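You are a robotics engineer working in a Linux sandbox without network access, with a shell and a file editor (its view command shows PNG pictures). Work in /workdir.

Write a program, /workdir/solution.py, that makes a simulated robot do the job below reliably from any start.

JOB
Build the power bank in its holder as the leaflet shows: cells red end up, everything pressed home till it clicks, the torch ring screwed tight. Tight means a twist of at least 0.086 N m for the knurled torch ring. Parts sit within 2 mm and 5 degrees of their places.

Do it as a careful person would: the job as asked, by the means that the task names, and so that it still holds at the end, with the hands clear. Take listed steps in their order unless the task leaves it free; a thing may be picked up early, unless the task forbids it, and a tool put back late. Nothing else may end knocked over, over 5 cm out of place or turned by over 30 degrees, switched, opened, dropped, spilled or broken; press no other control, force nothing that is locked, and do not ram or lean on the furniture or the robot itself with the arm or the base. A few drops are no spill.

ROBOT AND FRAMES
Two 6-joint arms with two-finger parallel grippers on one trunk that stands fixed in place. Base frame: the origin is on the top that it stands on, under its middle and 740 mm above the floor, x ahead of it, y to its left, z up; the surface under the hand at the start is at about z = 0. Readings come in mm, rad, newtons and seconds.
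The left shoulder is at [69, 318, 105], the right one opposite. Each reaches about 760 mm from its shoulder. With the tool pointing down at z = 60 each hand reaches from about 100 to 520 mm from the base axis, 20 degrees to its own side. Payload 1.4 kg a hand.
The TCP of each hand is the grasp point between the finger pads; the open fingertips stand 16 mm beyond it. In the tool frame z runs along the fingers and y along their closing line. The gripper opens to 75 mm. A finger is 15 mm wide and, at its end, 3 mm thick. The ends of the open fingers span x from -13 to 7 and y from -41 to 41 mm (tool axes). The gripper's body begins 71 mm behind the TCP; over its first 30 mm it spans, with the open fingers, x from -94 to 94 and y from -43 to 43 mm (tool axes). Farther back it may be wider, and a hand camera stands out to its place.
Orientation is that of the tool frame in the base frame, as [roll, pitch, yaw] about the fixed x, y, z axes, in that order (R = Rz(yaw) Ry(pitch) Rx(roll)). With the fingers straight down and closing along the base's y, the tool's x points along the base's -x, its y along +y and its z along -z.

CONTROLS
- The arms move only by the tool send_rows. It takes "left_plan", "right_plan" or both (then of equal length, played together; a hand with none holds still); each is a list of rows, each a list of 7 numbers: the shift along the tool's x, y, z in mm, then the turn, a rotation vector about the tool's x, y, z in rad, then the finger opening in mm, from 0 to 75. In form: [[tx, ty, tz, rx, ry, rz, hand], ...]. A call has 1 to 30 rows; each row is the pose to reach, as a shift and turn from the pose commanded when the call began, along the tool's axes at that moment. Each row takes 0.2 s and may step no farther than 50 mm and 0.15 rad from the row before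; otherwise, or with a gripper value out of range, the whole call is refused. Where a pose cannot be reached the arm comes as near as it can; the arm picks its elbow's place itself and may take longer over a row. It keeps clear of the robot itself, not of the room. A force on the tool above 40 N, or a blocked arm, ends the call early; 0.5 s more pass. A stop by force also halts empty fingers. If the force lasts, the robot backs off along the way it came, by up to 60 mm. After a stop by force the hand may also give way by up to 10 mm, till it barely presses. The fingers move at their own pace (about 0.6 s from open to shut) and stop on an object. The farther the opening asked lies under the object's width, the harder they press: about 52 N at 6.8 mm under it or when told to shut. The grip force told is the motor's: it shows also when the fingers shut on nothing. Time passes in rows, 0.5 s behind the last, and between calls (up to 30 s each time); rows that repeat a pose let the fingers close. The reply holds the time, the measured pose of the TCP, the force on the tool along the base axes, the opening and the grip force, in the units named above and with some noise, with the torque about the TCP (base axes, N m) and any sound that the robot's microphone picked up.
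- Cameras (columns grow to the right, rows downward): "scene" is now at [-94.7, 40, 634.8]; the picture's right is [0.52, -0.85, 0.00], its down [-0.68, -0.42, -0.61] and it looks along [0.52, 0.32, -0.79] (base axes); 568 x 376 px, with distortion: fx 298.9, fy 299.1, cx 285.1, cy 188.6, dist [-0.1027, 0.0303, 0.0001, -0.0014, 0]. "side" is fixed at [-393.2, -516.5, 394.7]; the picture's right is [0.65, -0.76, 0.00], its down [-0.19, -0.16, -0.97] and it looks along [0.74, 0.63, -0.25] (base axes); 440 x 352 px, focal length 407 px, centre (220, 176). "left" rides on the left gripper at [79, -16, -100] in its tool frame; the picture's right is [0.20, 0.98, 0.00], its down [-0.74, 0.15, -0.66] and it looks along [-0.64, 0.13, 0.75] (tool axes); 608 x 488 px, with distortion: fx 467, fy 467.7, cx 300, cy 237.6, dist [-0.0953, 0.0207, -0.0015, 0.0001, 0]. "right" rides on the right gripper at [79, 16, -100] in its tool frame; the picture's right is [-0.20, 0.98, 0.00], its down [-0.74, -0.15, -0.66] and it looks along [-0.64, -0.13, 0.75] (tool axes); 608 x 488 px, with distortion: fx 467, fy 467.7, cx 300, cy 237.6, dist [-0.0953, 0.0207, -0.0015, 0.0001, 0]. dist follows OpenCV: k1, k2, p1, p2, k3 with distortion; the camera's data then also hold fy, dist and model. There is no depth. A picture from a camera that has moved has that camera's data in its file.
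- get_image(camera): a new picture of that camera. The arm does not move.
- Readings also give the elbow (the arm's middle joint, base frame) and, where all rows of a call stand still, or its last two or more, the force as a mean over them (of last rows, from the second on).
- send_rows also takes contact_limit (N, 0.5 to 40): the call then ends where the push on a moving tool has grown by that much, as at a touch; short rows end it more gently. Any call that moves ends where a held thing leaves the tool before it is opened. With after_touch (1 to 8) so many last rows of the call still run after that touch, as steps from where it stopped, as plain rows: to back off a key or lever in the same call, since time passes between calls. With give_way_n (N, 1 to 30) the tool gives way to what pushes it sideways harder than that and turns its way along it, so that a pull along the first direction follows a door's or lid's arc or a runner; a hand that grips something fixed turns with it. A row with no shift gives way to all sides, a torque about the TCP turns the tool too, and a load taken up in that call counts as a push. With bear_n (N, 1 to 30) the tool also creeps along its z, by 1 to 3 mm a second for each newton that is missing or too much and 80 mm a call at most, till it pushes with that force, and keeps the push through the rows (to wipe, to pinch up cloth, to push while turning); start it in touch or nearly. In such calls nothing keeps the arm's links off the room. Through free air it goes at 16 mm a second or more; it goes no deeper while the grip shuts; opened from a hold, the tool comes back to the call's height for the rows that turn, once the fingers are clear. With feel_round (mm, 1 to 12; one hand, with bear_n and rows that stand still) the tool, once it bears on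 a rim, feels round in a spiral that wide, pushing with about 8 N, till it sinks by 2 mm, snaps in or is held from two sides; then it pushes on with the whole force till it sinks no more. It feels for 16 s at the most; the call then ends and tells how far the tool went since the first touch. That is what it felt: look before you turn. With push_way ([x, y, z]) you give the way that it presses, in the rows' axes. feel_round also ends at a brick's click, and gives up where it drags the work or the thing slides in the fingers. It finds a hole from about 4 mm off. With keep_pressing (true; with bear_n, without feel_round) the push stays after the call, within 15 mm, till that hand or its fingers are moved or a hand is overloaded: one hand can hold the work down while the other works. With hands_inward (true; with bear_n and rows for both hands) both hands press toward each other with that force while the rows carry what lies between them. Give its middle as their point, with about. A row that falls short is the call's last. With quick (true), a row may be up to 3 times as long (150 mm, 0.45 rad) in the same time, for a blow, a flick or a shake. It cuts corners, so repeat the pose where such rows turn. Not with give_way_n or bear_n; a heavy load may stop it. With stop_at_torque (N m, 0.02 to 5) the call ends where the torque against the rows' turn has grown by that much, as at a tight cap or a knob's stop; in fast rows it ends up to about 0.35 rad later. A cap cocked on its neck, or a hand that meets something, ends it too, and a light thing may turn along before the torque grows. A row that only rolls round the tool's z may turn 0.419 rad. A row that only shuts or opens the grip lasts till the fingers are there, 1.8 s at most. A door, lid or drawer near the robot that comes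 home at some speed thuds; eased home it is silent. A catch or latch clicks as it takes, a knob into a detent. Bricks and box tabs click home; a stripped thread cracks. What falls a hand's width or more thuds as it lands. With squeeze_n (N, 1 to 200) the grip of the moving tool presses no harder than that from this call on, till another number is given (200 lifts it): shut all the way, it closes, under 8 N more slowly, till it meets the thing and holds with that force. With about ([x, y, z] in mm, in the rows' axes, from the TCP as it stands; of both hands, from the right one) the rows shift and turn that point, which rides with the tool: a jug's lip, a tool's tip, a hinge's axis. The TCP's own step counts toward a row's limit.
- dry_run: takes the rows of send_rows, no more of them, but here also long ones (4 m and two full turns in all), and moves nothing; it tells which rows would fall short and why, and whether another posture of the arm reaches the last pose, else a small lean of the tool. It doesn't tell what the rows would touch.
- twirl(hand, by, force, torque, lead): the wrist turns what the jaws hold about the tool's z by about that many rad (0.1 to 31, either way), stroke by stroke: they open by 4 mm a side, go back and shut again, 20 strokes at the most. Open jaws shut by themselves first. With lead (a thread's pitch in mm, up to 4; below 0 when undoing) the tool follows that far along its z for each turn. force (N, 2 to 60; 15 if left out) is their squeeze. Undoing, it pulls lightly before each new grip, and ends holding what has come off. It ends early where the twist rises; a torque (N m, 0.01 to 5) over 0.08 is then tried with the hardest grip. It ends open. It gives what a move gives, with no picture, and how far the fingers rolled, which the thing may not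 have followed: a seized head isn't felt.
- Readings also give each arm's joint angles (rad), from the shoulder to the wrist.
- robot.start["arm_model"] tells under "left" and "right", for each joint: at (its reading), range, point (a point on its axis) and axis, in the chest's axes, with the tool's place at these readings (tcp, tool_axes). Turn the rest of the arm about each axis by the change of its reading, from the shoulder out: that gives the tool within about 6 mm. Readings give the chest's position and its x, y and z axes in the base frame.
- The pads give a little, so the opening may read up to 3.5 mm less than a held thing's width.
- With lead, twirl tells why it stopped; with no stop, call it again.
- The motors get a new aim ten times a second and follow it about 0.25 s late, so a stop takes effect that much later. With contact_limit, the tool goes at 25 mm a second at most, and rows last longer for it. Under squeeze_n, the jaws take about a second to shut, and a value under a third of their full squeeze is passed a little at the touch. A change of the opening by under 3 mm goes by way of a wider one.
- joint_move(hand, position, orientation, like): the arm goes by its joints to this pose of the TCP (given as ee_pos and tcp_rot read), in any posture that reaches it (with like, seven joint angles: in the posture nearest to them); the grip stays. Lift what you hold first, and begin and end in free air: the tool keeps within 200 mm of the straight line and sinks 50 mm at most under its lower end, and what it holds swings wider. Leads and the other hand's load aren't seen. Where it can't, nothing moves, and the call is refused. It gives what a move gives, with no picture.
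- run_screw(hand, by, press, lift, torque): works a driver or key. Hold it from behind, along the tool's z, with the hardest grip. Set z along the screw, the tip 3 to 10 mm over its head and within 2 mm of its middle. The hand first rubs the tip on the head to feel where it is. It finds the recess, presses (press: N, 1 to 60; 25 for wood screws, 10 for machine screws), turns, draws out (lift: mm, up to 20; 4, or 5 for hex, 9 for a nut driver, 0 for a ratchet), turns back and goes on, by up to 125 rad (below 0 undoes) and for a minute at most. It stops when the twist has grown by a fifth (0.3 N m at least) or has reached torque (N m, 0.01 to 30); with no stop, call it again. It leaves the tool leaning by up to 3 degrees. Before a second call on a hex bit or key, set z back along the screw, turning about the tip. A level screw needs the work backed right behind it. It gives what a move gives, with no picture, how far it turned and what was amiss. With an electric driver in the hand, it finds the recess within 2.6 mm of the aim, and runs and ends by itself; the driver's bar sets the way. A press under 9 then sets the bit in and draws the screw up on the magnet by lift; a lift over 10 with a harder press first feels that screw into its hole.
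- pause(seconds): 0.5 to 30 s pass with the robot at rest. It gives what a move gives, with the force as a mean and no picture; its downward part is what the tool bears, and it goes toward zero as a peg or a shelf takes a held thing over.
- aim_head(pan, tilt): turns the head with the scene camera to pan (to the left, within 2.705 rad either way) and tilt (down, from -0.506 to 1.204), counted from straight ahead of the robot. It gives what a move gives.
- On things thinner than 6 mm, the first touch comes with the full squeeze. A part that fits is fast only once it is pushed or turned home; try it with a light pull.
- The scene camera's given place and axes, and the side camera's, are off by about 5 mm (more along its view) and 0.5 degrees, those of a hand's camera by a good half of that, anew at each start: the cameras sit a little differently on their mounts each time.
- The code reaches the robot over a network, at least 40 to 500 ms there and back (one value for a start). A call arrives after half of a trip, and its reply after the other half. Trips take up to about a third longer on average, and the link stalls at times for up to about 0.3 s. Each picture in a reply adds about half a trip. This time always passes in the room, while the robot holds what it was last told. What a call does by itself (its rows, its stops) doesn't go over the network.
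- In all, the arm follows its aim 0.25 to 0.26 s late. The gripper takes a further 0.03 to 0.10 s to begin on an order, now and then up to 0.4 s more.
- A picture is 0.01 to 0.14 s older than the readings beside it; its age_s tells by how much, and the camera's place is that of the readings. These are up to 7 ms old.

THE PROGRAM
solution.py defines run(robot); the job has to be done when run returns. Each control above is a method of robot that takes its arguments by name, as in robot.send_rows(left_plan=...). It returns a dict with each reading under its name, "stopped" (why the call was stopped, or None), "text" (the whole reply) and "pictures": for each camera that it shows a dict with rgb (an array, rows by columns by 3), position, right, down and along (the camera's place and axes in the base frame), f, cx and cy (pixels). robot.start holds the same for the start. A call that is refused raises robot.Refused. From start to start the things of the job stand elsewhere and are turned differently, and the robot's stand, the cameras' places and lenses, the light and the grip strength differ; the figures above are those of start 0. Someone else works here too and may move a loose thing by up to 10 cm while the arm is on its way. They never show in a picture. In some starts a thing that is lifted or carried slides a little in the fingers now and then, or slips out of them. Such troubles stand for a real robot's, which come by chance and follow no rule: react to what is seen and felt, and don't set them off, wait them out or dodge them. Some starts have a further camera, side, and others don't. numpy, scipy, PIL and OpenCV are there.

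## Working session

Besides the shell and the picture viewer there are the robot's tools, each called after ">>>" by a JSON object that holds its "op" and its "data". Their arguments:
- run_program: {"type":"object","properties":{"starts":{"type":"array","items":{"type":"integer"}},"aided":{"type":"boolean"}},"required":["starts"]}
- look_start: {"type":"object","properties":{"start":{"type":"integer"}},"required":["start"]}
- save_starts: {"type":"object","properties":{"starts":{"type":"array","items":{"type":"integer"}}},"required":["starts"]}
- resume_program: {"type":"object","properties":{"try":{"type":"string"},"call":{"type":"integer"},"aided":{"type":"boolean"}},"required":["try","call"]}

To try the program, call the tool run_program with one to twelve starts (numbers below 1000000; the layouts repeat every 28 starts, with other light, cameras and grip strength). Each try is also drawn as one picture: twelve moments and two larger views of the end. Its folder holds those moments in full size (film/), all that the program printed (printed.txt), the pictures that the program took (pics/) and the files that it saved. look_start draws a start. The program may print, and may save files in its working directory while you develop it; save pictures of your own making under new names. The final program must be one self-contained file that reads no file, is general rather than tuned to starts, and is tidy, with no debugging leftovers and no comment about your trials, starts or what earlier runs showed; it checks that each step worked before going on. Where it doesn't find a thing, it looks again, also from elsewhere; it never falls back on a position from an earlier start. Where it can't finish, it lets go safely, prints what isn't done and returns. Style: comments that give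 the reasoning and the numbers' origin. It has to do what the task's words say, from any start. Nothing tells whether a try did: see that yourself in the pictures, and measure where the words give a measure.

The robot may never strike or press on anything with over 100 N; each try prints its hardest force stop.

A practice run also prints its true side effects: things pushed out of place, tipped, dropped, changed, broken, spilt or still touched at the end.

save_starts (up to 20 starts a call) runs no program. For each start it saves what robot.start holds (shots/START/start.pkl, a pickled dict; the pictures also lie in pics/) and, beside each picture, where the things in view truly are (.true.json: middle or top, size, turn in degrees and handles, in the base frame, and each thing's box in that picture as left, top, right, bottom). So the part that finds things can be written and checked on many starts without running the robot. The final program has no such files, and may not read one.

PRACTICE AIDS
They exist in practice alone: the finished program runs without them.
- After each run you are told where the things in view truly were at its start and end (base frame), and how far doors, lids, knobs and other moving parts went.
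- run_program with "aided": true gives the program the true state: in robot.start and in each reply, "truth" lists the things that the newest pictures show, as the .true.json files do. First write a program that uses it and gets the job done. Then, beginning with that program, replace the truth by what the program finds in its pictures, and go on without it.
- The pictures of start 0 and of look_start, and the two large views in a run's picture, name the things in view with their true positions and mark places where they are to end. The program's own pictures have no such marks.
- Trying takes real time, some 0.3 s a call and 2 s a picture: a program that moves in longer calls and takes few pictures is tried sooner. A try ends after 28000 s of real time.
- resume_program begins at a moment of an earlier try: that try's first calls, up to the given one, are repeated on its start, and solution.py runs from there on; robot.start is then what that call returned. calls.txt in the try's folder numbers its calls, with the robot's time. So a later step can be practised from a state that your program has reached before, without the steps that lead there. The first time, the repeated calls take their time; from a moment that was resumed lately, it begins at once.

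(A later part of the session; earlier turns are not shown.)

```bash
cd /workdir && ls && wc -l src/*.py dev/*.py && cat mk.sh dev/base.py dev/full.py lg.sh
```

```text
cal1.pkl
data.py
dev
dump.py
dump.txt
ed.py
fit9.pkl
kt.py
lg.sh
mk.sh
mont.py
off.py
old
pics
runs
shapes_dev.py
shots
show.py
solution.py
src
start0
t1.py
t10.py
t11.py
t12.py
t13.py
t14.py
t15.py
t16.py
t2.py
t3.py
t4.py
t5.py
t6.py
t7.py
t8.py
t9.py
top.py
v
   143 src/10_kin.py
   172 src/20_cam.py
   151 src/30_parts.py
   135 src/40_arm.py
   319 src/45_move.py
   120 src/50_find.py
   269 src/55_bench.py
   213 src/60_plan.py
   177 src/70_job.py
    37 dev/base.py
    65 dev/collect.py
    17 dev/e1.py
    50 dev/e2.py
    38 dev/e3.py
    60 dev/e4.py
    74 dev/ex.py
    35 dev/fric.py
     2 dev/full.py
     7 dev/s1.py
    22 dev/s2.py
    14 dev/survey.py
  2120 total
#!/bin/bash
cat src/*.py dev/base.py "$@" > solution.py


import pickle,os,time,traceback
cv2.setNumThreads(1)
np.set_printoptions(precision=2,suppress=True,linewidth=250)
LOG=[];VIEWS=[]
def log(*a):
    with open('log.txt','a') as f: print(*a,file=f)
def vec(T): return to_vec(T)*[1,1,1,1/DEG,1/DEG,1/DEG]
class Rec:
    def __init__(s,robot,n0=0): s.r=robot;s.start=robot.start;s.Refused=robot.Refused;s.n=n0
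    def __getstate__(s): return {'n':s.n}
    def __setstate__(s,d): s.__dict__.update(d)
    def __getattr__(s,n):
        if n.startswith('__'): raise AttributeError(n)
        def f(**k):
            r=getattr(s.r,n)(**k);s.n+=1
            LOG.append((s.n,n,{a:b for a,b in k.items() if 'plan' not in a},{a:b for a,b in r.items() if a not in('pictures','text')}))
            ex={a:b for a,b in r.items() if not a.startswith(('left_','right_','chest','head','stops so')) and a not in('pictures','text','truth','clock','taken') and 'joints allow' not in a and b}
            if ex: log('   #',s.n,n,str(ex)[:330])
            return r
        return f
def keep(arm,p,tag,**k):
    if not hasattr(p,'jpg'): p.jpg=cv2.imencode('.jpg',p.rgb[:,:,::-1],[cv2.IMWRITE_JPEG_QUALITY,96,cv2.IMWRITE_JPEG_SAMPLING_FACTOR,cv2.IMWRITE_JPEG_SAMPLING_FACTOR_444])[1]
    VIEWS.append(dict(tag=tag,n=arm.robot.n,jpg=p.jpg,focal=p.focal,centre=p.centre,dist=p.dist,pose=p.pose,clear=cv2.imencode('.png',p.clear.astype(np.uint8))[1],q=arm.q,width=arm.width,hand=arm.hand,mount=arm.model.mount,**k))
def truly(T,kind):
    for l in LOG[::-1]:
        if l[1]=='get_image': return [(t['centre'],t['yaw'],t['tilt']) for t in l[3].get('truth',[]) if {'cover':'top','cell':'lithium'}.get(kind.name,kind.name) in t['name'] and np.linalg.norm(np.array(t['centre'][:2])-T[:2,3])<(14 if kind is CELL else 60)]
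def run(robot):
    import sys,types
    m=types.ModuleType('sol');m.__dict__.update(globals());sys.modules['sol']=m
    for v in list(globals().values()):
        if isinstance(v,(type,types.FunctionType)) and v.__module__==__name__: v.__module__='sol'
    t=time.time()
    try: main(Rec(robot))
    except Exception: log(traceback.format_exc());print(traceback.format_exc()[-300:])
    finally: log('end',len(LOG),'calls',round(time.time()-t),'s, cpu',round(time.process_time()));pickle.dump((LOG,VIEWS),open('log.pkl','wb'))
def main(robot):
    Job(robot).work()
#!/bin/bash
grep -E "$2" runs/$1*/log.txt | sed -E 's/lag \[[^]]*\]//; s/ sd .*//; s/\] \[[^]]*\] ([0-9.]+)$/] \1/; s/ +/ /g; s/send_rows //' | cut -c1-${3:-110}
```

```bash
cd /workdir && cat src/10_kin.py src/20_cam.py src/30_parts.py
```

```text
import collections
import functools
import itertools

import numpy as np
import cv2
from scipy.spatial.transform import Rotation

# ----------------------------------------------------------------------------
# Poses. A pose is a 4 x 4 matrix, in mm.
# ----------------------------------------------------------------------------
DEG = np.pi / 180


def shift(x=0.0, y=0.0, z=0.0):
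    T = np.eye(4)
    T[:3, 3] = x, y, z
    return T


def turn(axis, angle):
    """A turn about x, y or z (axis 0, 1, 2)."""
    i, j = (axis + 1) % 3, (axis + 2) % 3
    T = np.eye(4)
    T[i, i] = T[j, j] = np.cos(angle)
    T[j, i] = np.sin(angle)
    T[i, j] = -T[j, i]
    return T


def from_vec(v):
    """The pose of a shift (first three numbers) and a rotation vector (last three)."""
    T = np.eye(4)
    T[:3, :3] = cv2.Rodrigues(np.array(v[3:6], float))[0]
    T[:3, 3] = v[:3]
    return T


def to_vec(T):
    return np.r_[T[:3, 3], Rotation.from_matrix(T[:3, :3]).as_rotvec()]


def inv(T):
    U = np.eye(4)
    U[:3, :3] = T[:3, :3].T
    U[:3, 3] = -T[:3, :3].T @ T[:3, 3]
    return U


def apply(T, points):
    return np.asarray(points, float) @ T[:3, :3].T + T[:3, 3]


def flat(x, y, z=0.0, yaw=0.0):
    """The pose of a thing that lies level."""
    return shift(x, y, z) @ turn(2, yaw)


def apart(T, U):
    """The level distance between two poses."""
    return np.linalg.norm((T - U)[:2, 3])


def yaw_of(T):
    return np.arctan2(T[1, 0], T[0, 0])


def tilt_of(T):
    return np.arccos(np.clip(abs(T[2, 2]), 0, 1))


def wrap(angle, period=2 * np.pi):
    return (angle + period / 2) % period - period / 2


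DOWN = np.diag([-1.0, 1.0, -1.0, 1.0])  # the tool, fingers down and closing along y

# ----------------------------------------------------------------------------
# The arm. Link lengths and joint ranges are those of robot.start["arm_model"].
# Joint angles here count from the posture with the upper arm upright, the
# forearm level and the fingers down, with the same signs for both arms.
# ----------------------------------------------------------------------------
ARM_BASE = {"left": np.array([60.0, 300.0, 105.0]), "right": np.array([60.0, -300.0, 105.0])}
JOINT_AXIS = (2, 1, 1, 1, 0, 2)
LINKS = (shift(20, 0, 0), shift(0, 0, 264), shift(245, 0, 60), shift(0, 0, -74), np.eye(4),
         shift(-44, 0, -166.3) @ DOWN)
JOINT_LOW = np.array([-2.58, -1.535, -1.535, -3.106, -1.535, -2.059])
JOINT_HIGH = np.array([2.58, 2.059, 1.483, -0.035, 1.535, 2.059])


def joint_frames(hand, q):
    """The frame behind each of the six joints, and last the tool's."""
    T = shift(*ARM_BASE[hand])
    frames = []
    for axis, angle, link in zip(JOINT_AXIS, q, LINKS):
        T = T @ turn(axis, angle)
        frames.append(T)
        T = T @ link
    return frames + [T]


def tool_at(hand, q):
    return joint_frames(hand, q)[-1]


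def joints_for(hand, T):
    """The elbow-up joint angles for a tool pose, or None beyond the arm's length."""
    W = T @ inv(LINKS[5])
    p = W[:3, 3] - ARM_BASE[hand]
    q1 = np.arctan2(p[1], p[0])
    R = (turn(2, -q1) @ W)[:3, :3]
    pitch = np.arctan2(R[0, 2], R[2, 2])
    q5 = -np.arcsin(np.clip(R[1, 2], -1, 1))
    q6 = np.arctan2(R[1, 0], R[1, 1])
    r = np.hypot(p[0], p[1]) - 20 + 74 * np.sin(pitch)
    z = p[2] + 74 * np.cos(pitch)
    upper, fore = 264.0, np.hypot(245, 60)
    c = (r * r + z * z - upper ** 2 - fore ** 2) / (2 * upper * fore)
    if abs(c) > 0.985:
        return None
    elbow = np.arccos(c)
    q2 = np.arctan2(r, z) - np.arctan2(fore * np.sin(elbow), upper + fore * c)
    q3 = elbow - np.arctan2(245, 60)
    return np.array([q1, q2, q3, pitch - q2 - q3, q5, q6])


def joint_room(hand, T):
    """How far (rad) the nearest joint is from its end at this tool pose; below 0 out of reach."""
    q = joints_for(hand, T)
    return -1.0 if q is None else min((q - JOINT_LOW).min(), (JOINT_HIGH - q).min())


def read_pose(reply, hand):
    T = shift(*reply[hand + "_ee_pos"])
    T[:3, :3] = Rotation.from_euler("xyz", reply[hand + "_tcp_rot"]).as_matrix()
    return T


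def read_joints(reply, hand):
    a = reply[hand + "_joint angles"]
    s = 1 if hand == "left" else -1
    return np.array([-s * a[0], a[1], a[3] - np.pi / 2, a[4] - np.pi / 2, s * (a[5] - np.pi / 2), s * a[6]])


# ----------------------------------------------------------------------------
# Pictures, and fitting a thing's edges to them.
# ----------------------------------------------------------------------------
EDGE_NOISE = 0.6  # px; three times an edge point's scatter, as neighbouring points err alike


class Picture:
    """A picture with its lens. pose is the camera's pose in the base frame, as well as it is known."""

    def __init__(self, data):
        self.rgb = np.ascontiguousarray(data["rgb"])
        self.height, self.width = self.rgb.shape[:2]
        self.focal = np.array([data["f"], data.get("fy", data["f"])], float)
        self.centre = np.array([data["cx"], data["cy"]], float)
        self.dist = np.array(data.get("dist", np.zeros(5)), float)
        self.pose = shift(*data["position"])
        axes = np.column_stack([data["right"], data["down"], data["along"]])
        self.pose[:3, :3] = Rotation.from_matrix(axes).as_matrix()
        self.smooth = cv2.GaussianBlur(self.rgb.astype(np.float32), (0, 0), 0.7)
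        self.clear = np.ones((self.height, self.width), bool)  # False where the robot hides the room

    def project(self, P):
        """Pixels of points given in the camera's frame."""
        z = np.maximum(P[..., 2], 1.0)
        x, y = np.clip(P[..., 0] / z, -3, 3), np.clip(P[..., 1] / z, -3, 3)
        k1, k2, p1, p2, k3 = self.dist
        r2 = x * x + y * y
        g = 1 + r2 * (k1 + r2 * (k2 + r2 * k3))
        u = x * g + 2 * p1 * x * y + p2 * (r2 + 2 * x * x)
        v = y * g + p1 * (r2 + 2 * y * y) + 2 * p2 * x * y
        return np.stack([u, v], -1) * self.focal + self.centre

    def pixels(self, points):
        """Pixels of points given in the base frame."""
        return self.project(apply(inv(self.pose), points))

    def rays(self, uv):
        K = np.array([[self.focal[0], 0, self.centre[0]], [0, self.focal[1], self.centre[1]], [0, 0, 1]])
        xy = cv2.undistortPoints(np.array(uv, float).reshape(-1, 1, 2), K, self.dist)[:, 0]
        return np.c_[xy, np.ones(len(xy))]

    def on_plane(self, uv, z):
        """Where the pixels' rays meet the level plane at height z."""
        d = self.rays(uv) @ self.pose[:3, :3].T
        return self.pose[:3, 3] + d * ((z - self.pose[2, 3]) / np.minimum(d[:, 2:], -1e-3))

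    def sees(self, uv, margin=2):
        u, v = np.rint(uv[..., 0]).astype(int), np.rint(uv[..., 1]).astype(int)
        inside = (u >= margin) & (u < self.width - margin) & (v >= margin) & (v < self.height - margin)
        return inside & self.clear[np.clip(v, 0, self.height - 1), np.clip(u, 0, self.width - 1)]


def sample(image, uv):
    """The image's values at a two-dimensional array of pixels."""
    uv = uv.astype(np.float32)
    return cv2.remap(image, uv[..., 0], uv[..., 1], cv2.INTER_LINEAR, borderMode=cv2.BORDER_REPLICATE)


# An edge is an array with a row for each point on it: the point (3), the edge's way (3), a way that leads
# from its inner side to its outer (3), and weights (3) that sum the logarithms of red, green and blue
# to a value that falls by 1 or more from the inner side to the outer. Zero weights take any contrast.
def line(a, b, out, colour, count):
    a, b = np.array(a, float), np.array(b, float)
    points = a + (np.arange(count)[:, None] + 0.5) / count * (b - a)
    return np.c_[points, np.tile(np.r_[(b - a) / np.linalg.norm(b - a), out, colour], (count, 1))]


def circle(x, y, z, radius, colour, count, middle=0.0, span=2 * np.pi):
    a = middle + span * ((np.arange(count) + 0.5) / count - 0.5)
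    c, s, o = np.cos(a), np.sin(a), np.zeros(count)
    return np.c_[x + radius * c, y + radius * s, z + o, -s, c, o, c, s, o, np.tile(colour, (count, 1))]


def sides(length, width, corner):
    """A rectangle's four sides without the rounded corners: ends, outward way and a count of points."""
    for out, half, across, count in (((1, 0), length / 2, width / 2, 12), ((-1, 0), length / 2, width / 2, 12),
                                     ((0, 1), width / 2, length / 2, 24), ((0, -1), width / 2, length / 2, 24)):
        out = np.array(out, float)
        along = np.array([-out[1], out[0]]) * (across - corner)
        yield out * half - along, out * half + along, out, count


def box_outline(eye, length, width, low, high, corner, colour):
    """The outline of a box as the eye sees it: the foot of the near sides and the top of the far ones."""
    edges = []
    for a, b, out, count in sides(length, width, corner):
        z = low if (eye[:2] - a) @ out > 0 else high
        if z is not None:
            edges.append(line((*a, z), (*b, z), (*out, 0), colour, count))
    return edges


def hidden(eye, points, low, high):
    """Which points the box from corner low to corner high hides from the eye."""
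    d = points - eye
    d = np.where(abs(d) < 1e-9, 1e-9, d)
    a, b = (np.array(low) - eye) / d, (np.array(high) - eye) / d
    enter, leave = np.minimum(a, b).max(-1), np.maximum(a, b).min(-1)
    return (enter < leave) & (enter < 1) & (leave > 0)


def find_edges(picture, edges, T, reach):
    """Looks across each edge point, reach pixels either way. T takes the points to the camera's frame.

    Gives the points that were found, the picture's normal at each, the place along it where the
    edge lies, and the number of points in sight."""
    P = apply(T, edges[:, :3])
    uv = picture.project(P)
    way = picture.project(P + 0.2 * edges[:, 3:6] @ T[:3, :3].T) - uv
    out = picture.project(P + 0.2 * edges[:, 6:9] @ T[:3, :3].T) - uv
    normal = np.c_[-way[:, 1], way[:, 0]] / (np.linalg.norm(way, axis=1, keepdims=True) + 1e-9)
    normal *= np.where((normal * out).sum(1) < 0, -1, 1)[:, None]
    seen = picture.sees(uv, 4) & (P[:, 2] > 30)
    edges, uv, normal = edges[seen], uv[seen], normal[seen]
    if not len(edges):
        return edges[:, :3], normal, np.zeros(0), 0
    steps = np.arange(-np.ceil(reach) - 2, np.ceil(reach) + 2.1, 0.5)
    across = uv[:, None] + steps[:, None] * normal[:, None]
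    rgb = sample(picture.smooth, across)
    # The place of an edge comes from the plain values, as the lens blurs those evenly; its kind from the logarithms.
    slope = np.linalg.norm(rgb[:, 2:] - rgb[:, :-2], axis=2)
    before, here, after = slope[:, 2:-4], slope[:, 3:-3], slope[:, 4:-2]
    log = np.log(rgb + 12)
    fall = log[:, :-8] - log[:, 8:]
    score = np.where(edges[:, 9:].any(1)[:, None], (fall * edges[:, None, 9:]).sum(2), 3 * np.linalg.norm(fall, axis=2))
    at = steps[4:-4] + 0.25 * (after - before) / np.maximum(2 * here - before - after, 1e-3)
    good = (here >= before) & (here > after) & (here > 2) & (score > 0.3) & picture.sees(across[:, 4:-4])
    merit = np.where(good, np.minimum(score, 1.2) * here ** 0.25 * (1 - 0.5 * (steps[4:-4] / (reach + 1)) ** 2), 0)
    best = merit.argmax(1)
    found = good.any(1)
    place = (uv * normal).sum(1) + at[np.arange(len(at)), best]
    return edges[found, :3], normal[found], place[found], len(edges)


class Fit:
    """A thing's pose in the camera's frame, as its edges in one picture give it.

    shape(eye) lists the edges; prior is the inverse covariance of the guess, in the thing's axes.
    info is the same for what the picture alone tells, share the part of the edge points in sight that fit."""

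    def __init__(self, picture, shape, guess, prior, reaches=(8, 5, 3, 2), start=None):
        T = guess if start is None else start
        self.share, self.count, self.info, self.pull = 0.0, 0, np.zeros((6, 6)), np.zeros(6)
        for reach in reaches:
            points, normal, place, in_sight = find_edges(picture, shape(inv(T)[:3, 3]), T, reach)
            if len(points) < 6:
                self.share, self.count = 0.0, 0
                break
            for width in (reach, 0.7 * reach, 0.5 * reach, 0.5 * reach):
                P = apply(T, points)
                uv = picture.project(P)
                miss = place - (uv * normal).sum(1)
                # What a millimetre along each of the thing's axes does to the point, across its edge.
                slope = np.stack([((picture.project(P + 0.01 * T[:3, k]) - uv) * normal).sum(1) * 100
                                  for k in range(3)], 1)
                J = np.c_[slope, np.cross(points, slope)]
                weight = np.clip(1 - (miss / (width + 0.3)) ** 2, 0, 1) ** 2 / EDGE_NOISE ** 2
                self.info, self.pull = (J.T * weight) @ J, J.T @ (weight * miss)
                step = np.linalg.solve(self.info + prior, self.pull + prior @ to_vec(inv(T) @ guess))
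                self.pull = self.pull - self.info @ step
                T = T @ from_vec(step)
            fits = abs(miss) < 0.9
            self.count, self.share = int(fits.sum()), fits.sum() / in_sight
            self.points, self.normal, self.place = points[fits], normal[fits], place[fits]
        self.pose = T


def spread(*sigmas):
    """The inverse covariance for these standard deviations: three in mm, three in degrees."""
    return np.diag(1 / (np.array(sigmas) * [1, 1, 1, DEG, DEG, DEG]) ** 2)



# ----------------------------------------------------------------------------
# The things. Each one's frame lies in the middle of its underside, with x along its length.
# Sizes were measured in the hand cameras' pictures, with the cells' pitch of 21 mm as the scale.
# ----------------------------------------------------------------------------
ANY, BRIGHT = np.zeros(3), np.ones(3) / 3
BLUE, RED, GREEN = np.array([-1.0, 0, 1]), np.array([1.0, -1, 0]), np.array([-0.7, 1, -0.3])
GRID = [(21.0 * i, 10.5 * j) for j in (-1, 1) for i in range(-2, 3)]
HOLDER_TOP = 12.0


def rectangle(x, y, z, length, width, colour, count):
    return [line((*a + (x, y), z), (*b + (x, y), z), (*out, 0), colour, max(2, round(count * np.linalg.norm(b - a) / length)))
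            for a, b, out, _ in sides(length, width, 0.8)]


def can_sides(eye, radius, low, high, colour, count):
    """The two lines along which the eye grazes an upright cylinder."""
    if np.hypot(*eye[:2]) < 1.5 * radius:
        return []
    toward, aside = np.arctan2(eye[1], eye[0]), np.arccos(radius / np.hypot(*eye[:2]))
    outs = [np.array([np.cos(a), np.sin(a), 0]) for a in (toward - aside, toward + aside)]
    return [line(radius * out + (0, 0, low), radius * out + (0, 0, high), out, colour, count) for out in outs]


def holder_edges(eye):
    """The white plate, its four screws and the black foot with its rim."""
    top = HOLDER_TOP
    edges = box_outline(eye, 149.85, 80.08, None, top, 6, 2 * BRIGHT + BLUE)
    edges += box_outline(eye, 116.6, 53.8, top, None, 4, -BRIGHT)
    for a, b, out, count in sides(111.2, 48.2, 3):
        if (a - eye[:2]) @ out > 0.62 * (eye[2] - top):
            edges.append(line((*a, top + 6.24), (*b, top + 6.24), (*out, 0), -BRIGHT, count))
    for a, b, out, count in sides(116.6, 53.8, 4):
        if 0 < (a - eye[:2]) @ out < 0.3 * (eye[2] - top):
            edges.append(line((*a, top), (*b, top), (*out, 0), -BRIGHT, count))
    return np.vstack(edges + [circle(x, y, top + 2.58, 1.8, -2 * BRIGHT, 10) for x in (-66.93, 66.93) for y in (-29.97, 29.97)])


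def blue_edges(eye):
    return np.vstack(box_outline(eye, 106.1, 43.15, 0, 2, 2, 1.5 * BLUE) + [circle(x, y, 2, 6, -1.5 * BLUE, 12) for x, y in GRID])


def grey_edges(eye):
    """The outline and the far half of each hole's rim, behind which the shaded wall shows."""
    holes = [circle(x, y, 10, 9.3, -4 * BRIGHT, 12, np.arctan2(y - eye[1], x - eye[0]), 3.0) for x, y in GRID]
    return np.vstack(box_outline(eye, 106.8, 44, 0, 10, 2, ANY) + holes)


def orange_edges(eye):
    return np.vstack(box_outline(eye, 106.8, 43.8, 0, 10, 3, -1.5 * BLUE) + [circle(x, y, 10, 4, BLUE, 12) for x, y in GRID])


def red_edges(eye):
    strips = [edge for y in (-10.5, 10.5) for edge in rectangle(0, y, 2, 92.35, 6.3, -1.5 * RED, 16)]
    return np.vstack(box_outline(eye, 99.6, 37.55, 0, 2, 2, 1.5 * RED) + strips)


def board_edges(eye):
    """The green plate, its lamp and its two chips, less what its two sockets hide."""
    edges = box_outline(eye, 97.7, 35.7, 4.4, 6, 2, 2 * GREEN) + [circle(0, 0, 6.5, 3.1, BRIGHT, 12)]
    for at in np.array([(18, 9, 0), (-18, -9, 0)]):
        edges += [edge[1::len(edge) // 4] + np.r_[at, np.zeros(9)] for edge in box_outline(eye - at, 9, 9, 6, 7.5, 1, -2 * GREEN)]
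    edges = np.vstack(edges)
    for x in (-40, 40):
        edges = edges[~hidden(eye, edges[:, :3], (x - 4.5, -8, 6), (x + 4.5, 8, 15))]
    return edges


def sleeve_edges(eye):
    """The outline, with the two upright corners that the eye grazes."""
    edges = box_outline(eye, 115.7, 52.7, 0, 80, 4, 1.5 * BLUE)
    for way in np.array([(-1, -1), (-1, 1), (1, -1), (1, 1)]):
        if (eye[:2] * way > (57.85, 26.35)).sum() == 1:
            corner = np.r_[way * (55.85, 24.35), np.zeros(10)]
            grazed = sorted(can_sides(eye - corner[:3], 2, 3, 77, 1.5 * BLUE, 16), key=lambda edge: edge[0, 6:8] @ way)
            edges += [edge + corner for edge in grazed[1:]]
    return np.vstack(edges)


def cover_edges(eye):
    """The outline, the windows for the sockets and the neck's bore."""
    windows = [edge for x in (-40.1, 40.1) for edge in rectangle(x, 0, 10.6, 8.5, 15.9, ANY, 3)]
    return np.vstack(box_outline(eye, 116, 52.75, 6.6, 10.6, 5, ANY) + windows + [circle(0, 0, 18, 10.06, -3 * BRIGHT, 32)])


def reflector_edges(eye):
    """Both sides of the bright rim; the rest mirrors the room. From afar the lens blurs the rim to some 3 pixels."""
    half = max(0.71, np.linalg.norm(eye) / 330)
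    return np.vstack([circle(0, 0, 10, 9.33 + half, 4 * BRIGHT, 32), circle(0, 0, 10, 9.33 - half, -4 * BRIGHT, 32)])


def ring_edges(eye):
    toward = np.arctan2(eye[1], eye[0])
    return np.vstack([circle(0, 0, 12, 15.7, 1.5 * RED, 24, toward + np.pi, 3.0), circle(0, 0, 0, 15.7, 1.5 * RED, 20, toward, 2.4),
                      circle(0, 0, 12, 8.8, -1.5 * RED, 20, toward, 3.4)] + can_sides(eye, 15.7, 1, 11, 1.5 * RED, 4))


def cell_top_edges(eye):
    """The white disc in its thin green rim, whose colour is lost from afar."""
    return circle(0, 0, 64, 7.42, -2.5 * GREEN + BRIGHT * (np.linalg.norm(eye) > 280), 32)


def cell_edges(eye):
    """The top and the red band. The glossy sides mirror the room, so they only serve to tell a cell from afar."""
    toward, edges = np.arctan2(eye[1], eye[0]), [cell_top_edges(eye)]
    if np.hypot(*eye[:2]) > 9 + 0.25 * (eye[2] - 64):
        edges.append(circle(0, 0, 54.57, 8.83, RED, 12, toward, 1.9))
        edges += can_sides(eye, 8.7, 20, 40, 4 * GREEN, 10) if np.linalg.norm(eye) > 280 else [circle(0, 0, 62.22, 8.83, -RED, 12, toward, 2)]
    return np.vstack(edges)


def held_cell_edges(eye):
    """In the air the cell's foot shows too, and tells how it hangs."""
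    return np.vstack([cell_edges(eye), circle(0, 0, 0, 9, 4 * GREEN, 24, np.arctan2(eye[1], eye[0]), 2.6)])


def rack_edges(eye):
    holes = [circle(x, 0, 18, 9.74, -2 * BRIGHT, 8, np.arctan2(eye[1], eye[0] - x), 3.0) for x in range(-80, 81, 40)]
    return np.vstack(box_outline(eye, 199.8, 30.4, None, 18, 4, 2 * BRIGHT + BLUE) + box_outline(eye, 199.8, 30.4, 0, None, 4, ANY) + holes)


class Kind:
    """A kind of thing: its edges, its size, how high over its underside the fingertips take it,
    the heights at which it may rest, and how many of it the job has."""

    def __init__(self, name, edges, size, tip=None, rests=(0,), count=1):
        self.name, self.edges, self.size = name, edges, np.array(size, float)
        self.tip, self.rests, self.count = tip, rests, count
        self.round = size[0] == size[1]
        if self.round:
            self.corners = np.vstack([circle(0, 0, z, size[0] / 2, ANY, 12)[:, :3] for z in (0, size[2])])
        else:
            self.corners = np.array([(x, y, z) for x in np.linspace(-0.5, 0.5, 7) for y in (-0.5, 0, 0.5) for z in (0, 1)]) * size
        every = np.unique(np.vstack([edges(np.array([x, y, 300.0])) for x in (-150, 150) for y in (-150, 150)]).round(3), axis=0)
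        self.template = every[every[:, 5] == 0][::max(1, len(every) // 90)]  # the level edges, as seen from all sides


BLUE_PLATE = Kind("blue contact plate", blue_edges, (107, 44, 2), -2, (12, 0))  # on a block of the tray, or on the table
GREY_SPACER = Kind("grey cell spacer", grey_edges, (107, 44, 10), 5)
CELL = Kind("cell", cell_edges, (18, 18, 65), 58, (4, 0), 10)  # in a rack, or on the table
ORANGE_SPACER = Kind("orange cell spacer", orange_edges, (107, 44, 10), 2.5)
RED_PLATE = Kind("red contact plate", red_edges, (100, 38, 2), -2, (12, 0))
BOARD = Kind("board", board_edges, (98, 36, 7), 1.5, (3,))  # on anything
SLEEVE = Kind("sleeve", sleeve_edges, (116, 53, 80), 35)
COVER = Kind("cover", cover_edges, (116, 53, 11), 4.5)
REFLECTOR = Kind("reflector", reflector_edges, (20, 20, 10), 4.5)
RING = Kind("torch ring", ring_edges, (32, 32, 12), 3.5)
RACK = Kind("rack", rack_edges, (200, 31, 18), count=2)
KINDS = (BLUE_PLATE, ORANGE_SPACER, RED_PLATE, BOARD, SLEEVE, GREY_SPACER, COVER, RACK, CELL, RING, REFLECTOR)
```

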